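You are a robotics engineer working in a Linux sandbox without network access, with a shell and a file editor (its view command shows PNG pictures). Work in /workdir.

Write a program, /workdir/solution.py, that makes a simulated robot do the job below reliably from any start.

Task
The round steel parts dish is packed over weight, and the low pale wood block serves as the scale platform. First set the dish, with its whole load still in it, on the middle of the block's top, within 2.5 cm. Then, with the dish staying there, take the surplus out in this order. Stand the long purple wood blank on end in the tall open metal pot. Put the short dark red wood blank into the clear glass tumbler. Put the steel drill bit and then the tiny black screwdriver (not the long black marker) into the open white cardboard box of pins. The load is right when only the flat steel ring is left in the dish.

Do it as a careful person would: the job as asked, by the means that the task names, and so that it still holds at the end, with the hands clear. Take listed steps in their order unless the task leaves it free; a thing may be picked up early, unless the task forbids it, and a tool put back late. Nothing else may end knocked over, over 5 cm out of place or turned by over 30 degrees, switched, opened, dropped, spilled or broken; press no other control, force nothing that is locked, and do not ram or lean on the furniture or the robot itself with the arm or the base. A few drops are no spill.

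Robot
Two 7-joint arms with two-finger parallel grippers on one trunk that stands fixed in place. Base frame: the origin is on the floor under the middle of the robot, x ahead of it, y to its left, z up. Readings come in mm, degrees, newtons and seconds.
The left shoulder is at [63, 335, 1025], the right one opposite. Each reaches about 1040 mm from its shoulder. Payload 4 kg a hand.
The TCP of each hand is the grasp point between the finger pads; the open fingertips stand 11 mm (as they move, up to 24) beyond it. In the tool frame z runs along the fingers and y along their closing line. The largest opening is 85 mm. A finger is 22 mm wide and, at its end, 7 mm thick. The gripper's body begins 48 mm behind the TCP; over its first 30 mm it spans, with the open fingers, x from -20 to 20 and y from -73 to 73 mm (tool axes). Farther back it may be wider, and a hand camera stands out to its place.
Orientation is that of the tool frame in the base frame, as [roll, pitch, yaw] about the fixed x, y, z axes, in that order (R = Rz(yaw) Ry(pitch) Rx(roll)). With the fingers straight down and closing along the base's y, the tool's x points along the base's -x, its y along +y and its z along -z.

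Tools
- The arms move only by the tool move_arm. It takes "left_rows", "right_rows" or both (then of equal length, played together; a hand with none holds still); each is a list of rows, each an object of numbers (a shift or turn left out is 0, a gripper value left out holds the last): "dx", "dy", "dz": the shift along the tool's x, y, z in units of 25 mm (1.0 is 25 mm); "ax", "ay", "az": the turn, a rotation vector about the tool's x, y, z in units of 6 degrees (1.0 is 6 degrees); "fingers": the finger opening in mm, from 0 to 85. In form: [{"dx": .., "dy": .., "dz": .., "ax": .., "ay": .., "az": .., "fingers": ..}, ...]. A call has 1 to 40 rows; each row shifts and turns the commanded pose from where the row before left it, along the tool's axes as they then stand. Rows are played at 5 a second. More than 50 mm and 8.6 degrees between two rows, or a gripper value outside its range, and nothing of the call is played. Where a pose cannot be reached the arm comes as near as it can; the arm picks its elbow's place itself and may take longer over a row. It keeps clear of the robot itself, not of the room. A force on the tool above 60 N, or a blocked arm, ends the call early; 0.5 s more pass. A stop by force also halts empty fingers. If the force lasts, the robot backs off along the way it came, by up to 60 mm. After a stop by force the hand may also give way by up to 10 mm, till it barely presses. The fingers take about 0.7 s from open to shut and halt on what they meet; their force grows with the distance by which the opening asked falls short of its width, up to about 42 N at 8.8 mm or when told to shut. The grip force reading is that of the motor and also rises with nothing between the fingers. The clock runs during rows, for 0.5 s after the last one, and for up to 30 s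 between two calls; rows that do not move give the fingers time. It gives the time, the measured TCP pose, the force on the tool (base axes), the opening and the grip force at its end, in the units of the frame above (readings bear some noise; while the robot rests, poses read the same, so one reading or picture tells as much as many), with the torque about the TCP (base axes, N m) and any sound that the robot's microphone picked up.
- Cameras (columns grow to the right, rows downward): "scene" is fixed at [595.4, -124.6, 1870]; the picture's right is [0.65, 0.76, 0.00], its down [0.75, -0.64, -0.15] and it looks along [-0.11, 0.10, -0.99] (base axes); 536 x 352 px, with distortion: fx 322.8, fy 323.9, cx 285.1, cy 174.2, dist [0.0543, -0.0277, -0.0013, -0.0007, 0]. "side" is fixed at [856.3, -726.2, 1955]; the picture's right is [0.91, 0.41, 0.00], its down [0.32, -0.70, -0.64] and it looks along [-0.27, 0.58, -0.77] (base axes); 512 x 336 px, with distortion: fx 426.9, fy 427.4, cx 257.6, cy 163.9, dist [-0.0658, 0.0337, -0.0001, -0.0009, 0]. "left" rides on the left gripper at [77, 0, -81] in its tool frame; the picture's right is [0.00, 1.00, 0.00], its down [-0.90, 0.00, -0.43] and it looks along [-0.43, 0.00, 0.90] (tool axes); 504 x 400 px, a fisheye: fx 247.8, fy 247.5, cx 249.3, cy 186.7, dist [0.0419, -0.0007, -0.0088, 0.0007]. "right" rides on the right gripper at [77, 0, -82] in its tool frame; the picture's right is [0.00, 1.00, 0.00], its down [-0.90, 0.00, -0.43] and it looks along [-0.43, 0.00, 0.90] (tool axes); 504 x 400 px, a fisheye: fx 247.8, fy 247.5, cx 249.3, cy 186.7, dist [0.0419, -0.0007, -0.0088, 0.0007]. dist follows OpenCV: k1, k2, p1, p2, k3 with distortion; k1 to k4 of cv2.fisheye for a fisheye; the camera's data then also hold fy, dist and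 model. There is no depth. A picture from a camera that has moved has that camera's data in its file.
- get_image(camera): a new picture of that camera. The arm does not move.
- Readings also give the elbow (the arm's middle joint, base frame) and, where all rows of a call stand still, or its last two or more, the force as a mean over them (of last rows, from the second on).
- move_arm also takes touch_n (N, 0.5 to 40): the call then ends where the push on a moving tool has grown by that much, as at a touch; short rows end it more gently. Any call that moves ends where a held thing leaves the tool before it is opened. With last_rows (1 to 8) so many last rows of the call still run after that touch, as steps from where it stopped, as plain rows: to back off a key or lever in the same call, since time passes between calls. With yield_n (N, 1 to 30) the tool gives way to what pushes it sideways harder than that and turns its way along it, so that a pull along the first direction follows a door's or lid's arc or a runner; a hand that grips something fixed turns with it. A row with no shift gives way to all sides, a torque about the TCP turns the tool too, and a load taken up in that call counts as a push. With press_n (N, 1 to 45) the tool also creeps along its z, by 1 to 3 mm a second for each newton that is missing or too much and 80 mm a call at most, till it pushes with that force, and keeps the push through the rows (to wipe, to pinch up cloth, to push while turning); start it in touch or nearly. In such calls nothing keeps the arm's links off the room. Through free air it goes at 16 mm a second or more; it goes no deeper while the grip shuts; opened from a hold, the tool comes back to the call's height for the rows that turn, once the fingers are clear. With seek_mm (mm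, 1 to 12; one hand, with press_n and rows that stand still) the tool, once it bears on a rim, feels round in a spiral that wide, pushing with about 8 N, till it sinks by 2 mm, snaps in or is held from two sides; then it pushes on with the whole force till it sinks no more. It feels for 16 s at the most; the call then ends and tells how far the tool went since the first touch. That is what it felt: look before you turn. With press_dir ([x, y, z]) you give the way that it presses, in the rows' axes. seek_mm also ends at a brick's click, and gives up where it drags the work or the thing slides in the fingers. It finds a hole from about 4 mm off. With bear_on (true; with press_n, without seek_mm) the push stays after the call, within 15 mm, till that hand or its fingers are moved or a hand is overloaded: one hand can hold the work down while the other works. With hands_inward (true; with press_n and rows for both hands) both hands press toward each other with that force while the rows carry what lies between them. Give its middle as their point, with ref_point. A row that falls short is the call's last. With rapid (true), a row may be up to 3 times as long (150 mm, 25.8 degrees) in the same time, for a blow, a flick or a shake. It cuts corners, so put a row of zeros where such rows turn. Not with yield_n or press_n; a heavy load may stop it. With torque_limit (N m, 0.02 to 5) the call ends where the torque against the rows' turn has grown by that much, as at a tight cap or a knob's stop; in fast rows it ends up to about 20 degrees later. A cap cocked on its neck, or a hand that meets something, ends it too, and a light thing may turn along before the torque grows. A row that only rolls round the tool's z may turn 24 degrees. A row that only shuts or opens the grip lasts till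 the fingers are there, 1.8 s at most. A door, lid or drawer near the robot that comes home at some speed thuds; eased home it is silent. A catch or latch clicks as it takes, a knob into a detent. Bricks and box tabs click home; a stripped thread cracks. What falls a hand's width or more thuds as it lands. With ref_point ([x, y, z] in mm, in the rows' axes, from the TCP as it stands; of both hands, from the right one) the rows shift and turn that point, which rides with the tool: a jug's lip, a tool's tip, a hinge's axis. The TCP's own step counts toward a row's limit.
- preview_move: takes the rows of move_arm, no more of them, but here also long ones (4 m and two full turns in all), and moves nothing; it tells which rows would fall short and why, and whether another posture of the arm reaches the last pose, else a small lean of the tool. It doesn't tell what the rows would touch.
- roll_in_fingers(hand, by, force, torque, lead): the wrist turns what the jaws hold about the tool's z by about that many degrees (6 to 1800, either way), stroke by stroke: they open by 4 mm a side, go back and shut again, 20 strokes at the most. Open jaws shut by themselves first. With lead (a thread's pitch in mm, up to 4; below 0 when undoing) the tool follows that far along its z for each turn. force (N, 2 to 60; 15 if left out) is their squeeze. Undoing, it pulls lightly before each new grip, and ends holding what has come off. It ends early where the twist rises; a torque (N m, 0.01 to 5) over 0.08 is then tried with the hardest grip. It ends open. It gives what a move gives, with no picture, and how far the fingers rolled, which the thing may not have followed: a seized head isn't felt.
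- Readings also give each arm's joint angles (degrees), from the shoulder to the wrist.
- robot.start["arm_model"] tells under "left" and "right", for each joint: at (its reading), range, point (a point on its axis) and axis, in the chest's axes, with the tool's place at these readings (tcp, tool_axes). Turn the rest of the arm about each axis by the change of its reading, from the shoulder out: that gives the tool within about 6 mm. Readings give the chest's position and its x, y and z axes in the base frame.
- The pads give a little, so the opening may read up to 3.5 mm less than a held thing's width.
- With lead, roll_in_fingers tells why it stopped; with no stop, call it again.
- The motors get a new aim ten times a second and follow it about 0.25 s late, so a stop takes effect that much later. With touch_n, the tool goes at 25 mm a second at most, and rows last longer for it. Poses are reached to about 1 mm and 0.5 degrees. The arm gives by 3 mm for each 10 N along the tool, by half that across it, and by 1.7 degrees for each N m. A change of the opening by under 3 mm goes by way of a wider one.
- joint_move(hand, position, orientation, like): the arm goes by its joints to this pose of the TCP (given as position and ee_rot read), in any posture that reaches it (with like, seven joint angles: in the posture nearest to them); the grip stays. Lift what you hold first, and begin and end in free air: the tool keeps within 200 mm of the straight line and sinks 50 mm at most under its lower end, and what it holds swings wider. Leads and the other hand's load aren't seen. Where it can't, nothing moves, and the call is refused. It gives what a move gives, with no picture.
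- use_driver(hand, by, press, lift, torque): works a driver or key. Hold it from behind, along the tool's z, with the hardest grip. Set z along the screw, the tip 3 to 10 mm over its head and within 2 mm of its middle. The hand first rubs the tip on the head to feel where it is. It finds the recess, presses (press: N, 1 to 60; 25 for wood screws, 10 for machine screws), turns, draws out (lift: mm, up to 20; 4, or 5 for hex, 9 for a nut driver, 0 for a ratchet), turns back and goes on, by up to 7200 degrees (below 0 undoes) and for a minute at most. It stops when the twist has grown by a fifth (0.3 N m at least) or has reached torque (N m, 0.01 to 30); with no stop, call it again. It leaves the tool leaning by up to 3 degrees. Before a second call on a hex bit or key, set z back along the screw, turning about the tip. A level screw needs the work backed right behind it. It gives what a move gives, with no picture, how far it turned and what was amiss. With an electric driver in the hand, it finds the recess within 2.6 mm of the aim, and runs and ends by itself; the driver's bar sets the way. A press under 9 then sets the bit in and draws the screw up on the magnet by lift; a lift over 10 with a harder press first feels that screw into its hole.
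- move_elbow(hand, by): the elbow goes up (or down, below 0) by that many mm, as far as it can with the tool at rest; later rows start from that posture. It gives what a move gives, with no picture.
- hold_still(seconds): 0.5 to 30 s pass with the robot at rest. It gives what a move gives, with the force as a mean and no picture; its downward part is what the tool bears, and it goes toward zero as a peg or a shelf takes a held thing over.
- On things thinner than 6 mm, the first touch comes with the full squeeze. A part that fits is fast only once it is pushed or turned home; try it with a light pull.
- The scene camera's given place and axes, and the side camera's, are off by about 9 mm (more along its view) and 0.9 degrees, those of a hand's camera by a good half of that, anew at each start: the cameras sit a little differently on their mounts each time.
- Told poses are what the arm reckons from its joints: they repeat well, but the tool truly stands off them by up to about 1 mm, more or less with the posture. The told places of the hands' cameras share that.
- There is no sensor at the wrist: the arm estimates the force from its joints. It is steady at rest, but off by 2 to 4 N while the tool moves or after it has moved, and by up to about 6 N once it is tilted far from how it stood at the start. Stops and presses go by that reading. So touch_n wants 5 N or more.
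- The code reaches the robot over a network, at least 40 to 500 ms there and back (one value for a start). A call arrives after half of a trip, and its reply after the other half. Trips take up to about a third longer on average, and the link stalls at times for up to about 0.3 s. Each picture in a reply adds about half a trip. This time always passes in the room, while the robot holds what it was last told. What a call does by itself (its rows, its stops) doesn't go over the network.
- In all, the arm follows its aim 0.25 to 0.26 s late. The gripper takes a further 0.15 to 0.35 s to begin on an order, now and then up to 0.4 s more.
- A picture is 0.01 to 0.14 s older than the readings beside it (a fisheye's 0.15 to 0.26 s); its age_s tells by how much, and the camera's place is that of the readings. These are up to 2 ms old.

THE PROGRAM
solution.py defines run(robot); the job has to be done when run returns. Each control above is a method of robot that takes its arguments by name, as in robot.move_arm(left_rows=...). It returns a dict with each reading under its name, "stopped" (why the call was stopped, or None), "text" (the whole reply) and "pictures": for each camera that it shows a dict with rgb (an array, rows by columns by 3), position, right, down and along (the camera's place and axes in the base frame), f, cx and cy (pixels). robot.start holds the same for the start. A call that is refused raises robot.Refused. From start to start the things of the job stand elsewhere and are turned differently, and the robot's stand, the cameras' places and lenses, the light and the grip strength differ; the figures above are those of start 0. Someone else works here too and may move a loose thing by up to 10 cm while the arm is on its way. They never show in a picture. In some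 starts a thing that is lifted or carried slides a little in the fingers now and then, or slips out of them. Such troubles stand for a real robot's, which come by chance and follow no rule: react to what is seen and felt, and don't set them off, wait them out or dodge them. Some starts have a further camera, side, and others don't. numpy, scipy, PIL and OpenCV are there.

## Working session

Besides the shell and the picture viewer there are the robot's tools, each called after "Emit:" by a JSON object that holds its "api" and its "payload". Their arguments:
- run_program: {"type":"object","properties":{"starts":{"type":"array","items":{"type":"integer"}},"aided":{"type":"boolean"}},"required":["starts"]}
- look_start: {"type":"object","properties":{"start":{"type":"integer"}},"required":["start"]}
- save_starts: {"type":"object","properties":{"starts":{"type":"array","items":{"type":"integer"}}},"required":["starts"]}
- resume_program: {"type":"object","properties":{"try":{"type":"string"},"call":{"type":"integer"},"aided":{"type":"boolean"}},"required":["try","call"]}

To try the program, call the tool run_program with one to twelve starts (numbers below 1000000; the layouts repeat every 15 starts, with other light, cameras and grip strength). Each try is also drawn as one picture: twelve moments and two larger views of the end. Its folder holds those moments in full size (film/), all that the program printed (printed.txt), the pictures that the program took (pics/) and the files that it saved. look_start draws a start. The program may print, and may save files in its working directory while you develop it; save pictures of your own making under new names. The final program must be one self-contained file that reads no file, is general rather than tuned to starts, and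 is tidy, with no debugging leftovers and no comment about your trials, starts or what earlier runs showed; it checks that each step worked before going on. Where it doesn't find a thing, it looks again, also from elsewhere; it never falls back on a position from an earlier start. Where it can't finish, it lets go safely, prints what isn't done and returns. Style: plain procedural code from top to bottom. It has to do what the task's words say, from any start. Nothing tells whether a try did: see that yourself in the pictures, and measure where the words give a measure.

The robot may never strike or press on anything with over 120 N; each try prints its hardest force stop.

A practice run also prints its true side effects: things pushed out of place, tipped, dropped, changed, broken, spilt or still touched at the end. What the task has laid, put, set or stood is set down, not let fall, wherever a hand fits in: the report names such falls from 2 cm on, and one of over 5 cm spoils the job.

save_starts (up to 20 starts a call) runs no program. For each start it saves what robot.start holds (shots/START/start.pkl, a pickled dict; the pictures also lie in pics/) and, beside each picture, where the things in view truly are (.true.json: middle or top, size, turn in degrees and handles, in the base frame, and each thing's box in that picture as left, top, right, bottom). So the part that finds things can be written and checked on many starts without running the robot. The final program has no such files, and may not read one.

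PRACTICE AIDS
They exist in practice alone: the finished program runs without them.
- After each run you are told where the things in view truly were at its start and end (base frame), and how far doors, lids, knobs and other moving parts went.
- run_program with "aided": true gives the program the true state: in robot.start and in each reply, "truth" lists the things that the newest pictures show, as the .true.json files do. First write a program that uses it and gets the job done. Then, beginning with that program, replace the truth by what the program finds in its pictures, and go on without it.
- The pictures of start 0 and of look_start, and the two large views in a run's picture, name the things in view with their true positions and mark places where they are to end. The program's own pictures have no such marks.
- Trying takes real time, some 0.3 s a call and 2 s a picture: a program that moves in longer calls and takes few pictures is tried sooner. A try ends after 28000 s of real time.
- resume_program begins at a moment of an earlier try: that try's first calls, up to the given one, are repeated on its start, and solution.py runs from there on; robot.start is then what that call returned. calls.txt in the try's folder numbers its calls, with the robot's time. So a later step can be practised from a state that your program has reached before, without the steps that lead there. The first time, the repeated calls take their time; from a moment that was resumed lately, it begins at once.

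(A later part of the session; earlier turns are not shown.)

```bash
cd /workdir && wc -l src/*.py && cat src/a_head.py src/b_geom.py src/c_move.py src/d_shape.py
```

```text
   51 src/a_head.py
  106 src/b_geom.py
  129 src/c_move.py
   96 src/d_shape.py
  102 src/e_view.py
  140 src/f_find.py
  135 src/g_plan.py
   85 src/h_see.py
  120 src/i_job.py
  964 total
"""Sets the loaded parts dish on the wood block, then sorts its surplus into pot, tumbler and pin box.

Lengths are in mm and angles in degrees, in the robot's base frame. A pose is a 4 x 4 matrix, and most
helpers take whole stacks of poses. A thing's pose is that of its middle, with x along its length.
The dict `cell` holds the robot, its readings and what has been seen.
"""
import cv2
import numpy as np
from scipy.spatial.transform import Rotation

HANDS = ("right", "left")
UP = np.array([0.0, 0.0, 1.0])
BENCH = 900.0

UPRIGHTS = ("dish", "block", "pot", "tumbler", "box")
BLANKS = ("purple", "red")
RODS = ("screwdriver", "bit")
ROUND = ("dish", "pot", "tumbler", "ring")

# Half sizes; for vessels also the depth of the hollow and how the wall flares.
HALF = {"dish": (75, 75, 21), "block": (38, 38, 22.5), "pot": (36, 36, 50), "tumbler": (40, 40, 46),
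        "box": (53, 34, 26), "purple": (63.5, 11, 10.5), "red": (28, 11, 10.5),
        "bit": (45.5, 5, 7.5), "screwdriver": (44, 4.5, 4.5), "ring": (19, 19, 1)}
DEPTH = {"dish": 28, "pot": 96, "tumbler": 80, "box": 48}
FLARE = {"dish": 0.4, "tumbler": 0.06}

# Where a top edge shows in pictures, as half sizes.
RIM = {"dish": (75.3, 75.3, 19.5), "block": (38.2, 38.2, 22), "pot": (35.6, 35.6, 48.3), "tumbler": (39, 39, 45.5),
       "box": (49.5, 31.5, 28), "ring": (18.5, 18.5, 1)}
# One side of a rod's outline, as straight pieces: start, end and number of points.
PROFILE = {"bit": [((-22, 4.7), (44, 4.7), 12), ((-45, 1), (-45, 8), 3), ((-44, 10), (-33, 10), 5),
                   ((-31, 9), (-31, 6), 2), ((45.5, 3), (45.5, 1), 2)],
           "screwdriver": [((-41, 4.4), (0, 4.2), 12), ((-44, 0.5), (-44, 2.5), 2), ((6, 1.5), (42, 1.5), 10)]}
# Tone against the bench (log brightness, red/green, green/blue) and its spread.
TONE = {"dish": ((-0.3, -0.13, -0.37), (2.0, 0.3, 0.15)), "block": ((0.23, -0.03, -0.15), (0.35, 0.15, 0.08)),
        "pot": ((-0.85, -0.18, -0.33), (0.45, 0.2, 0.15)), "tumbler": ((0.0, -0.01, -0.03), (0.45, 0.15, 0.1)),
        "box": ((-0.65, -0.17, -0.35), (0.55, 0.2, 0.15)), "ring": ((0.0, -0.25, -0.5), (2.0, 0.2, 0.15)),
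        "purple": ((-0.6, 0.3, -0.71), (3.0, 0.3, 0.28)), "red": ((-0.6, 0.28, -0.25), (3.0, 0.24, 0.16)),
        "bit": ((0.1, -0.18, -0.4), (1.2, 0.25, 0.2)), "screwdriver": ((-1.2, -0.2, -0.42), (0.7, 0.25, 0.2))}

JOBS = {"dish": "block", "purple": "pot", "red": "tumbler", "bit": "box", "screwdriver": "box"}
LOAD = ("purple", "red", "bit", "screwdriver", "ring")
# Grips to choose from: places along the part, leans of the tool, openings, and the fingertips' height over the floor.
GRIPS = {"purple": ((-48, -40, -30), (30, 40, 50), (38, 30), 2.0), "red": ((-19, -14, -8), (30, 40, 50, 60), (36, 30), 2.0),
         "bit": ((-8, 0, 8), (-15, 0, 15), (24, 18), 3.5), "screwdriver": ((-14, -22), (-15, 0, 15), (22, 17), 2.0)}
# The finger opening while a thing is held, and the one that lets it go.
HELD = {"dish": (0.8, 9), "purple": (17, 26), "red": (17, 26), "bit": (5.5, 13), "screwdriver": (5, 12)}
RELEASE = {"dish": 24, "purple": 34, "red": 28, "bit": 17, "screwdriver": 17}
# The fit from which a thing counts as found.
FOUND = {"dish": 0.2, "block": 0.17, "pot": 0.22, "tumbler": 0.16, "box": 0.24, "purple": 0.4, "red": 0.35,
         "bit": 0.1, "screwdriver": 0.12, "ring": 0.1}


# ---------------------------------------------------------------- geometry

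def unit(v):
    return v / (np.linalg.norm(v, axis=-1, keepdims=True) + 1e-9)


def dot(a, b):
    return np.sum(a * b, axis=-1)


def vec(x=0.0, y=0.0, z=0.0):
    return np.stack(np.broadcast_arrays(x, y, z), -1).astype(float)


def grid(*values):
    """Every combination of the values, one flat array for each."""
    return [g.ravel() for g in np.meshgrid(*values, indexing="ij")]


def shift(v):
    pose = np.tile(np.eye(4), np.shape(v)[:-1] + (1, 1))
    pose[..., :3, 3] = v
    return pose


def spin(rotation_vector):
    v = np.asarray(rotation_vector, float)
    pose = shift(v * 0)
    pose[..., :3, :3] = Rotation.from_rotvec(v.reshape(-1, 3), degrees=True).as_matrix().reshape(v.shape + (3,))
    return pose


def standing(p):
    """Upright poses from x, y, z and yaw."""
    return shift(p[..., :3]) @ spin(vec(z=p[..., 3]))


def place_of(pose):
    return pose[..., :3, 3]


def heading(v):
    return np.degrees(np.arctan2(v[..., 1], v[..., 0]))


def apply(pose, points):
    return points @ np.swapaxes(pose[..., :3, :3], -1, -2) + pose[..., None, :3, 3]


def turn_between(a, b):
    return Rotation.from_matrix(a[:3, :3].T @ b[:3, :3]).as_rotvec(degrees=True)


def pointing(azimuth, tilt, roll=0.0):
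    """Tool leaning by tilt from straight down towards azimuth; at roll 0 its camera is on the upper side."""
    return spin(vec(z=azimuth)) @ spin(vec(y=-np.asarray(tilt))) @ spin(vec(x=180)) @ spin(vec(z=roll))


def line(a, b, step, turn=8.0):
    """Evenly spaced poses after a, up to b."""
    rotation, way = turn_between(a, b), place_of(b) - place_of(a)
    count = max(1, int(np.ceil(max(np.linalg.norm(way) / step, np.linalg.norm(rotation) / turn))))
    part = np.arange(1, count + 1)[:, None] / count
    return shift(way * part) @ a @ spin(rotation * part)


# ---------------------------------------------------------------- reach

def angle_about(a, b, axis):
    return np.degrees(np.arctan2(dot(np.cross(a, b), axis), dot(a, b)))


def posture(cell, hand, poses):
    """Easiest elbow-up joint angles for each pose, and their strain (infinite when out of reach)."""
    model = cell["arms"][hand]
    points = np.array(model["point"] + [model["tcp"]]) + cell["now"]["chest position"]
    upper, fore, tool = np.linalg.norm(np.diff(points[1::2], axis=0), axis=1)
    side = 1.0 if hand == "left" else -1.0
    along, across = poses[..., None, :3, 2], poses[..., None, :3, 1]
    reach = place_of(poses)[..., None, :] - tool * along - points[1]
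    span = np.linalg.norm(reach, axis=-1, keepdims=True)
    swivel = np.tile([-40.0, -20.0, 0.0, 20.0, 40.0], 2)
    branch = np.repeat([1.0, -1.0], 5)
    level = unit(np.cross(UP, reach))
    hinge = level * np.cos(np.radians(swivel))[:, None] + np.cross(unit(reach), level) * np.sin(np.radians(swivel))[:, None]
    cosine = np.clip((upper ** 2 + span ** 2 - fore ** 2) / (2 * upper * span), -1, 1)
    arm = unit(reach) * cosine + np.cross(unit(reach), hinge) * np.sqrt(1 - cosine ** 2)
    forearm = unit(reach - upper * arm)
    wrist = unit(np.cross(forearm, along)) * branch[:, None]
    ahead = np.where(dot(arm, reach * [1, 1, 0]) < 0, -1.0, 1.0)[..., None]
    shoulder = unit(np.cross(UP, arm)) * ahead
    joints = np.stack([side * angle_about(vec(y=1), shoulder, -UP), angle_about(UP, arm, shoulder),
                       side * angle_about(shoulder, hinge, arm), angle_about(arm, forearm, hinge),
                       side * angle_about(hinge, wrist, forearm), angle_about(forearm, along, wrist),
                       side * angle_about(-wrist, across, along)], -1)
    limits = np.array(model["range"])
    spare = np.minimum(joints - limits[:, 0], limits[:, 1] - joints) - [0, 0, 0, 10, 0, 0, 0] * (joints < 60)
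    spare = spare[..., 3:] / [1.0, 2.0, 0.7, 2.0]
    strain = np.sum(np.clip(1 - spare / 35, 0, None) ** 2, -1) * 4 + (swivel / 45) ** 2 + (joints[..., 4] / 130) ** 2
    strain += np.clip(1 - np.abs(joints[..., 5]) / 20, 0, None) + (branch < 0) * 0.5
    elbow_out = side * (points[1][1] + upper * arm[..., 1])
    strain[(spare.min(-1) < 6) | (elbow_out > 560)] = np.inf
    best = strain.argmin(-1)[..., None]
    return np.take_along_axis(joints, best[..., None], -2)[..., 0, :], np.take_along_axis(strain, best, -1)[..., 0]


# ---------------------------------------------------------------- moving

def act(cell, control, **arguments):
    reply = getattr(cell["robot"], control)(**arguments)
    cell["now"].update(reply)
    return reply


def tool(cell, hand):
    pose = shift(np.array(cell["now"][hand + "_position"], float))
    pose[:3, :3] = Rotation.from_euler("xyz", cell["now"][hand + "_ee_rot"], degrees=True).as_matrix()
    return pose


def opening(cell, hand):
    return cell["now"][hand + "_gripper_width"]


def rows_for(start, poses):
    rows = []
    for pose in poses:
        values = np.r_[(place_of(pose) - place_of(start)) @ start[:3, :3] / 25, turn_between(start, pose) / 6]
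        rows.append(dict(zip(("dx", "dy", "dz", "ax", "ay", "az"), values.tolist())))
        start = pose
    return rows


def follow(cell, hand, poses, fingers=None, touch=None):
    """Moves through the poses; gives the reason if the move was cut short."""
    options = {} if touch is None else {"touch_n": touch}
    for first in range(0, len(poses), 40):
        rows = rows_for(poses[first - 1] if first else tool(cell, hand), poses[first:first + 40])
        if fingers is not None:
            rows[0]["fingers"] = float(fingers)
        stopped = act(cell, "move_arm", **{hand + "_rows": rows}, **options)["stopped"]
        if stopped:
            return stopped
    return None


def set_fingers(cell, hand, width):
    act(cell, "move_arm", **{hand + "_rows": [{"fingers": float(width)}, {}]})


def reachable(cell, hand, poses):
    picked = poses[::-1][::len(poses) // 40 + 1][::-1]
    try:
        reply = cell["robot"].preview_move(**{hand + "_rows": rows_for(tool(cell, hand), picked)})
    except cell["robot"].Refused:
        return False
    return "fall short" not in reply["text"]


def raised(pose, by):
    return shift(UP * max(by, 0)) @ pose


def sweep(a, b, axis, twist, step):
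    """Poses from a to b that swing the tool's axis the short way, and twist about it by about the given angle."""
    first, last = a[:3, :3] @ axis, b[:3, :3] @ axis
    swing = unit(np.cross(first, last)) * np.degrees(np.arccos(np.clip(first @ last, -1, 1)))
    roll = turn_between(spin(swing) @ a, b) @ axis
    roll += 360 * round((twist - roll) / 360)
    way = place_of(b) - place_of(a)
    count = int(np.hypot(np.linalg.norm(way) / step, np.hypot(np.linalg.norm(swing), roll) / min(8, step / 4))) + 1
    part = np.convolve(np.ones(count), np.ones(3)).cumsum()[:, None] / (3 * count)
    return shift(place_of(a) + way * part) @ spin(swing * part) @ shift(-place_of(a)) @ a @ spin(axis * roll * part)


def route(cell, hand, goal, twist):
    """A path to the goal that rises just enough to pass over everything."""
    start, balls = tool(cell, hand), tool_balls(cell, hand)
    name, hold = cell["held"].get(hand, (None, None))
    axis, step = (hold[:3, 2], 18) if name == "dish" else (UP, 28 if name else 45)
    things = without(cell["things"], name, *LOAD * (name == "dish"))
    for level in min(start[2, 3], goal[2, 3]) + np.arange(0, 200, 15):
        a, b = raised(start, level - start[2, 3]), raised(goal, level - goal[2, 3])
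        across = sweep(a, b, axis, twist, step)
        if clearance(things, across, balls).min() > 18 and lowest(across, balls).min() > BENCH + 55:
            break
    return np.concatenate([line(start, a, step), across, line(b, goal, step), [goal]])


def swing(cell, hand, goal):
    """Goes by the joints to high above the goal, into the easiest posture."""
    balls, start = tool_balls(cell, hand), tool(cell, hand)
    follow(cell, hand, line(start, raised(start, BENCH + 200 - lowest(start, balls)), 30))
    high = raised(goal, BENCH + 200 - lowest(goal, balls))
    act(cell, "joint_move", hand=hand, position=place_of(high).tolist(), like=posture(cell, hand, high)[0].tolist(),
        orientation=Rotation.from_matrix(high[:3, :3]).as_euler("xyz", degrees=True).tolist())


def travel(cell, hand, goal, then=(), fingers=None):
    """Brings the tool to the goal, in a posture from which it can go on through the further poses."""
    other = HANDS[1 - HANDS.index(hand)]
    if cell["busy"] == other:
        park(cell, other)
    cell["busy"] = hand
    level = cell["held"].get(hand, (None,))[0] == "dish"
    for attempt in range(2):
        wrist = (posture(cell, hand, goal)[0][6] - cell["now"][hand + "_joint angles"][6]) * (1 if hand == "left" else -1)
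        for twist in (0,) if level else (wrist, 0):
            path = route(cell, hand, goal, twist)
            if reachable(cell, hand, np.array([*path, *then])):
                return not follow(cell, hand, path, fingers)
        if attempt or level:
            return False
        try:
            swing(cell, hand, goal)
        except cell["robot"].Refused:
            return False


def park(cell, hand):
    side = 1 if hand == "left" else -1
    cell["busy"] = None
    travel(cell, hand, shift(vec(440, side * 500, 1200)) @ pointing(side * 10, 10), fingers=85)
    cell["busy"] = None


def unwind_wrists(cell):
    """Rolls both tools half round, so that their cameras are on the far side."""
    rows = {}
    for hand in HANDS:
        sign = 1.0 if hand == "left" else -1.0
        rows[hand + "_rows"] = [{"az": -sign * cell["now"][hand + "_joint angles"][6] / 48, "fingers": 85.0}] * 8
    act(cell, "move_arm", **rows)


# ---------------------------------------------------------------- shapes and clearance

def fingertip(width):
    """How far the fingertips stand beyond the TCP at this opening."""
    return 11 + 0.94 * (np.sqrt(57.15 ** 2 - (width / 2 - 4.9) ** 2) - 43)


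def hand_balls(width):
    """The gripper as balls (x, y, z, radius) in the tool frame."""
    pad, tip = width / 2, fingertip(width)
    bend = np.arcsin(37.6 / 57.15) - np.arcsin((pad - 4.9) / 57.15) - 0.12
    knuckle = (30.6 + 31.7 * np.cos(bend), -83.4 + 31.7 * np.sin(bend))
    links = [((pad + 3.5, tip - 3.5), (pad + 3.5, tip - 35), 7, (-7.5, 0, 7.5), 3.5),
             ((pad + 8, tip - 12), (pad + 8, tip - 36), 4, (-4, 4), 4.5),
             ((pad + 9, tip - 45), (12.7, -77), 4, (-12, 12), 7.0),
             ((pad + 16, tip - 47), (pad + 25, tip - 51), 2, (-7, 7), 7.0),
             ((pad + 25, tip - 51), knuckle, 6, (-7, 7), 7.5),
             ((0, -60), (28, -60), 3, (-9, 9), 12.0),
             ((20, -74), (20, -92), 2, (0,), 24.0)]
    balls = [(x, side * y, z, radius) for a, b, count, xs, radius in links
             for y, z in np.linspace(a, b, count) for x in xs for side in (1, -1)]
    body = [(0, 0, -112, 38), (0, 0, -145, 45), (0, 0, -190, 48), (0, 0, -240, 48), (80, 0, -101, 25),
            (50, 0, -115, 22), (-42, 0, -100, 22), (58, 24, -154, 26), (58, -24, -154, 26)]
    return np.array(balls + body)


def thing_balls(name):
    """A thing that gets carried, as balls in its own frame."""
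    if name == "dish":
        around = spin(vec(z=np.arange(0, 360, 9)))[:, :3, 0]
        rings = [np.c_[around * radius + UP * z, np.full(40, size)] for radius, z, size in ((70, 15, 6), (54, 0, 12))]
        return np.r_[rings[0], rings[1], [(0, 0, 0, 21)], rings[1][::4] * (0.6, 0.6, 1, 1.75)]
    length, radius = HALF[name][0], HALF[name][1]
    if name in BLANKS:
        x, y, z = grid(np.linspace(5 - length, length - 5, int(length / 4)), (-6, 6), (-5.5, 5.5))
        return np.c_[x, y, z, x * 0 + 6]
    x = np.linspace(radius - length, length - radius, 15)
    return np.r_[np.c_[vec(x), x * 0 + radius], [(-36, 0, 0, 9.5)] if name == "bit" else np.zeros((0, 4))]


def ridden(pose, balls):
    return np.c_[apply(pose, balls[:, :3]), balls[:, 3]]


def tool_balls(cell, hand):
    """The gripper as it stands, with what it holds."""
    balls = hand_balls(opening(cell, hand))
    if hand in cell["held"]:
        name, hold = cell["held"][hand]
        balls = np.r_[balls, ridden(hold, thing_balls(name))]
    return balls


def lowest(poses, balls):
    return (apply(poses, balls[:, :3])[..., 2] - balls[:, 3]).min(-1)


def floor_of(name, pose):
    """Height of the face on which a thing bears others."""
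    return pose[2, 3] + HALF[name][2] - DEPTH.get(name, 0)


def distance_to(name, pose, points):
    """Distance of points from a solid thing, or from a vessel's wall."""
    local = (points - place_of(pose)) @ pose[:3, :3]
    half = np.array(HALF[name])
    above = local[..., 2] - half[2]
    if name in ROUND:
        aside = np.hypot(local[..., 0], local[..., 1]) - half[0]
    else:
        a, b = np.abs(local[..., 0]) - half[0], np.abs(local[..., 1]) - half[1]
        aside = np.where((a > 0) & (b > 0), np.hypot(a, b), np.maximum(a, b))
    aside = aside - FLARE.get(name, 0) * np.minimum(above, 0)
    over = np.abs(local[..., 2]) - half[2]
    if name in DEPTH:
        return np.hypot(aside + 1, np.maximum(over, 0)) - 1
    return np.where((aside > 0) & (over > 0), np.hypot(aside, over), np.maximum(aside, over))


def clearance(things, poses, balls):
    """For each pose, the smallest gap between the balls riding on it and the things."""
    points = apply(poses, balls[:, :3])
    gaps = np.full(points.shape[:-1], 99.0)
    for name, pose in things.items():
        gaps = np.minimum(gaps, distance_to(name, pose, points))
    return (gaps - balls[:, 3]).min(-1)


def without(things, *names):
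    return {name: pose for name, pose in things.items() if name not in names}


def is_in(things, name, vessel):
    return np.linalg.norm((place_of(things[name]) - place_of(things[vessel]))[:2]) < HALF[vessel][1] - 5
```

```bash
cd /workdir && cat src/e_view.py src/f_find.py
```

```text
# ---------------------------------------------------------------- pictures

def pixels(view, points):
    local = ((points - place_of(view["pose"])) @ view["pose"][:3, :3]).astype(np.float32)
    off_axis = np.hypot(local[..., 0], local[..., 1]) + 1e-6
    angle = np.minimum(np.arctan2(off_axis, local[..., 2]), 1.4)
    k = view["dist"]
    if view["model"] == "fisheye":
        radius = angle * np.polyval([k[3], k[2], k[1], k[0], 1], angle ** 2)
    else:
        radius = np.tan(angle) * np.polyval([k[1], k[0], 1], np.tan(np.minimum(angle, 0.8)) ** 2)
    scale = (radius / off_axis)[..., None] * [view["f"], view["fy"]]
    return (local[..., :2] * scale + [view["cx"], view["cy"]]).astype(np.float32)


def sample(view, points, layer="tone"):
    """The picture's values where these points appear; NaN where they are hidden or outside it."""
    where = pixels(view, points).reshape(-1, points.shape[-2], 2)
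    values = cv2.remap(view[layer], where, None, cv2.INTER_LINEAR, borderValue=(np.nan,) * 4)
    return values.reshape(points.shape[:-1] + view[layer].shape[2:])


def average(values, axis=None, prior=0.0):
    """Mean of the values that are not NaN; prior counts as that many zeros."""
    return np.nansum(values, axis) / (np.sum(~np.isnan(values), axis) + prior + 1e-9)


def covered(view, pose, balls):
    """Picture mask of the balls riding on the pose."""
    mask = np.zeros(view["rgb"].shape[:2], np.uint8)
    points = apply(pose, balls[:, :3])
    sight = (points - place_of(view["pose"])) @ view["pose"][:3, :3]
    for (u, v), local, radius in zip(pixels(view, points), sight, balls[:, 3]):
        if local[2] > 1.2 * radius:
            cv2.circle(mask, (int(u), int(v)), int(view["f"] * (radius + 3) / np.linalg.norm(local)), 1, -1)
    return mask > 0


def make_view(cell, camera, picture):
    """A picture with its corrected pose and its tone: log brightness, red/green and green/blue against the bench."""
    pose = shift(np.array(picture["position"], float))
    pose[:3, :3] = np.transpose([picture["right"], picture["down"], picture["along"]])
    view = dict(picture, picture=picture, pose=pose @ cell["mounts"].get(camera, np.eye(4)))
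    smooth = cv2.GaussianBlur(picture["rgb"].astype(np.float32), (0, 0), 0.6)
    view["grey"] = smooth.mean(-1)
    view["tone"] = np.log(smooth + 10) @ np.float32([[1 / 3, 1, 0], [1 / 3, -1, 1], [1 / 3, 0, -1]])
    if camera in HANDS:
        rows, columns = np.indices(view["grey"].shape)
        view["tone"][np.hypot(columns - view["cx"], rows - view["cy"]) > 1.1 * view["f"]] = np.nan
    for pose, width in picture["hands"]:
        view["tone"][covered(view, pose, hand_balls(width))] = np.nan
    bench = sample(view, vec(*grid(np.arange(450, 1000, 12), np.arange(-600, 600, 12)), BENCH))
    bench = bench[bench[:, 1] + bench[:, 2] > 0.35]
    view["tone"] -= np.median(bench, 0) if len(bench) else 0
    return view


def look(cell, camera):
    picture = act(cell, "get_image", camera=camera)["pictures"][camera]
    return make_view(cell, camera, dict(picture, hands=[(tool(cell, hand), opening(cell, hand)) for hand in HANDS]))


def blot(views, things):
    """The pictures with these things blotted out."""
    views = [dict(view, tone=view["tone"].copy()) for view in views]
    for view in views:
        for name, pose in things.items():
            view["tone"][covered(view, pose, thing_balls(name))] = np.nan
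    return views


def best_fit(score, start, spread, rounds=10, count=200):
    """The parameters near start with the highest score, by ever narrower sampling."""
    random = np.random.default_rng(0)
    best, spread = np.array(start, float), np.array(spread, float)
    for _ in range(rounds):
        trials = best + spread * random.standard_normal((count, len(best)))
        trials[0] = best
        elite = trials[np.argsort(-score(trials))[:count // 12]]
        best, spread = elite.mean(0), 0.7 * elite.std(0) + 0.3 * spread
    return best, score(best[None])[0]


def mount_error(view, tool_pose):
    """How a hand camera sits off its told place, from the dark-to-light edges of the open finger pads."""
    edges = np.array([[(-10, 42.5, -24), (-10, 42.5, 8)], [(-9, 42.5, 9.3), (7, 42.5, 9.3)],
                      [(11, 42, 7.2), (11, 47, 7.2)], [(11, 43.7, 6), (11, 43.7, -26)],
                      [(11, 48.8, -26), (11, 48.8, -3)], [(11, 44.5, -27.2), (11, 48, -27.2)],
                      [(11, 52.4, -6), (11, 52.4, -26)]])
    ends = apply(np.linalg.inv(view["pose"]) @ tool_pose, np.concatenate([edges, edges[:, ::-1] * [1, -1, 1]]))
    outline = np.linspace(ends[:, 0], ends[:, 1], 6).reshape(-1, 3)
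    across = np.tile(unit(np.cross(ends[:, 1], ends[:, 0])), (6, 1))

    def contrast(p, gap):
        to_base = view["pose"] @ np.linalg.inv(standing(p))
        light, dark = (sample(view, apply(to_base, outline + way * gap * across), "grey") for way in (1, -1))
        return average(np.tanh((light - dark) / (light + dark + 10) * 2), -1) - 0.002 * p[:, 3] ** 2

    rough, _ = best_fit(lambda p: contrast(p, 1.6), [0, 0, 0, 0], [4.5, 4.5, 4.5, 0.2], 6, 2000)
    return standing(best_fit(lambda p: contrast(p, 0.5), rough, [1, 1, 1.5, 0.3], 12, 300)[0])


# ---------------------------------------------------------------- finding things by their outline

def outline(name):
    """48 points round a thing as seen from above, their outward directions, and points inside it."""
    if name in RODS:
        half = np.concatenate([np.linspace((*a, 0), (*b, 0), count) for a, b, count in PROFILE[name]])
        outward = np.array([unit(vec(a[1] - b[1], b[0] - a[0])) for a, b, count in PROFILE[name] for _ in range(count)])
        inside = np.concatenate([half[:12] * (1, part, 1) for part in (-0.6, 0, 0.6)])
        return np.r_[half, half * (1, -1, 1)], np.r_[outward, outward * (1, -1, 1)], inside
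    if name in ROUND:
        outward, along = spin(vec(z=np.arange(48) * 7.5))[:, :3, 0], 0
    else:
        outward = spin(vec(z=np.arange(48) // 12 * 90))[:, :3, 0]
        along = np.cross(UP, outward) * np.tile(np.linspace(-0.9, 0.9, 12), 4)[:, None]
    edge = (outward + along + UP) * RIM[name]
    return edge, outward, np.concatenate([edge[::3] * (part, part, 1) for part in (0.3, 0.55, 0.8)])


def change(a, b):
    return np.tanh(np.sqrt((a - b) ** 2 @ np.float32([1, 12, 12])) / 0.3)


def likeness(tones, name):
    """How near the tones are to the thing's own, from 0 to 1."""
    return 1 / (1 + np.sum(((tones - TONE[name][0]) / TONE[name][1]) ** 2, -1))


def edge_fit(views, name, poses, blur=1.0):
    """How well the pictures show an edge all along the thing's outline, from 0 to about 1."""
    edge, outward, _ = outline(name)
    marks = []
    for view in views:
        gap = blur * 1.5 * np.linalg.norm(place_of(poses[0]) - place_of(view["pose"])) / view["f"]
        on, outer, inner, onward = (sample(view, apply(poses, edge + gap * way))
                                    for way in (0, outward, -outward, np.cross(UP, outward)))
        mark = (change(on, outer) + change(on, inner)) / 2 - 0.5 * change(on, onward)
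        if name in RODS:
            mark -= 0.4 * change(outer, sample(view, apply(poses, edge + 2.5 * gap * outward))) - 0.1
        marks.append(mark)
    sides = average(np.reshape(marks, (len(views), -1, 4, 12)), (0, 3), 3)
    return 0.7 * sides.mean(-1) + 0.3 * sides.min(-1)


def outline_fit(views, name, poses, blur=1.0):
    """The fit of the edge, weighed by the tones that show inside it."""
    tones = np.array([sample(view, apply(poses, outline(name)[2])) for view in views])
    return edge_fit(views, name, poses, blur) * average(likeness(tones, name), (0, 2), 3)


def edge_peaks(views, name, z, low, high, count):
    """Likely x, y, z, yaw of a thing within a rectangle, from the pictures laid flat at its outline's height."""
    edge, outward, _ = outline(name)
    step, pad = 2.0 if name in UPRIGHTS else 1.2, 44
    xs, ys = (np.arange(a - pad * step, b + (pad + 1) * step, step) for a, b in zip(low, high))
    angles = np.radians(np.arange(12) * 30, dtype=np.float32)[:, None, None]
    marks, seen = np.float32(0), np.float32(0.5)
    for view in views:
        flat = sample(view, vec(xs[:, None], ys, z + edge[0, 2])) * np.float32([1, 3.5, 3.5])
        gx, gy = np.gradient(flat, axis=(0, 1))
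        xx, yy, xy = (cv2.GaussianBlur(dot(a, b), (5, 5), 0.8) for a, b in ((gx, gx), (gy, gy), (gx, gy)))
        lead = (xx - yy) * np.cos(angles) + 2 * xy * np.sin(angles)
        marks = marks + np.nan_to_num(np.maximum(lead, 0) / np.sqrt((xx + yy + 0.01) * (xx + yy + 1e-4)))
        seen = seen + ~np.isnan(xx)
    marks /= seen
    best, best_yaw = -1.0, 0
    for yaw in range(0, 1 if name in ROUND else 360 if name in RODS else 180, 5):
        turn = spin(vec(z=yaw))
        offsets = pad + np.rint(apply(turn, edge)[:, :2] / step).astype(int)
        bins = np.rint(heading(apply(turn, outward)) / 15).astype(int) % 12
        parts = [marks[k, i:i - 2 * pad, j:j - 2 * pad] for (i, j), k in zip(offsets, bins)]
        sides = np.array([sum(parts[first:first + 12]) for first in range(0, 48, 12)])
        score = sides.mean(0) + sides.min(0)
        best, best_yaw = np.maximum(score, best), np.where(score > best, yaw, best_yaw)
    peaks = []
    for _ in range(count):
        i, j = np.unravel_index(best.argmax(), best.shape)
        peaks.append([xs[pad + i], ys[pad + j], z, best_yaw[i, j]])
        best[max(i - 6, 0):i + 7, max(j - 6, 0):j + 7] = -1
    return peaks


def find_outline(views, name, z, low, high):
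    """Pose and fit of a level thing whose middle is at height z, within a rectangle."""
    spread = np.array([3, 3, 0, 3 * (name not in ROUND)])
    peaks = edge_peaks(views, name, z, low, high, 8 if name in UPRIGHTS else 14)
    if name in RODS:
        peaks += [np.add(peak, (0, 0, 0, 180)) for peak in peaks[:4]]
    rough = [best_fit(lambda p: outline_fit(views, name, standing(p), 1.6), peak, spread, 4, 60) for peak in peaks]
    start = max(rough, key=lambda fit: fit[1])[0]
    best = best_fit(lambda p: edge_fit(views, name, standing(p)), start, spread / 2, 8, 100)[0]
    return standing(best), outline_fit(views, name, standing(best[None]))[0]


# ---------------------------------------------------------------- finding the blanks by their colour

def colour_gain(views, name):
    """The pictures with a layer that is above zero on the blank's colour and below it elsewhere."""
    return [dict(view, gain=np.float32(np.nan_to_num(np.tanh(8 * likeness(view["tone"], name) - 4)))) for view in views]


def silhouette_fit(views, name, poses):
    """The colour gain inside the blank's silhouette, as a share of the area of its top face."""
    points = apply(poses, vec(*grid(np.linspace(-1, 1, 4), (-1, 1), (-1, 1))) * HALF[name])
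    total = np.zeros(len(poses))
    for view in views:
        scale = view["f"] / np.linalg.norm(place_of(poses[0]) - place_of(view["pose"]))
        for index, where in enumerate(pixels(view, points)):
            corner = np.maximum(where.min(0), 0).astype(int)
            patch = view["gain"][corner[1]:int(max(where[:, 1].max(), 0)) + 1, corner[0]:int(max(where[:, 0].max(), 0)) + 1]
            if patch.size:
                mask = np.zeros(patch.shape, np.uint8)
                cv2.fillConvexPoly(mask, cv2.convexHull(np.int32((where - corner) * 16)), 1, shift=4)
                total[index] += patch[mask > 0].sum() / scale ** 2
    return total / (4 * HALF[name][0] * HALF[name][1] * len(views))


def find_blank(views, name, floor, low, high):
    """Pose and fit of a blank that lies on or leans over a floor, within a rectangle."""
    views = colour_gain(views, name)
    xs, ys = (np.arange(a - 60, b + 60, 2.0) for a, b in zip(low, high))
    flat = np.nan_to_num([sample(view, vec(xs[:, None], ys, floor + 20), "gain") for view in views]).sum(0)
    mask = cv2.morphologyEx(np.uint8(flat > 0.3), cv2.MORPH_OPEN, np.ones((4, 4)))
    _, labels, stats, _ = cv2.connectedComponentsWithStats(mask)
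    if len(stats) < 2:
        return np.eye(4), 0.0
    rows, columns = np.nonzero(labels == 1 + stats[1:, cv2.CC_STAT_AREA].argmax())
    spots = np.c_[xs[rows], ys[columns]]
    yaw = heading(np.linalg.eigh(np.cov(spots.T))[1][:, 1])

    def pose(p):
        return standing(p) @ spin(vec(y=p[..., 4]))

    def score(p):
        lowest = p[:, 2] - HALF[name][2] - HALF[name][0] * np.abs(np.sin(np.radians(p[:, 4])))
        return silhouette_fit(views, name, pose(p)) - 0.03 * np.maximum(floor - lowest, 0)

    best, fit = best_fit(score, [*spots.mean(0), floor + 14, yaw, 0], [4, 4, 5, 4, 5], 14, 150)
    return pose(best), fit
```

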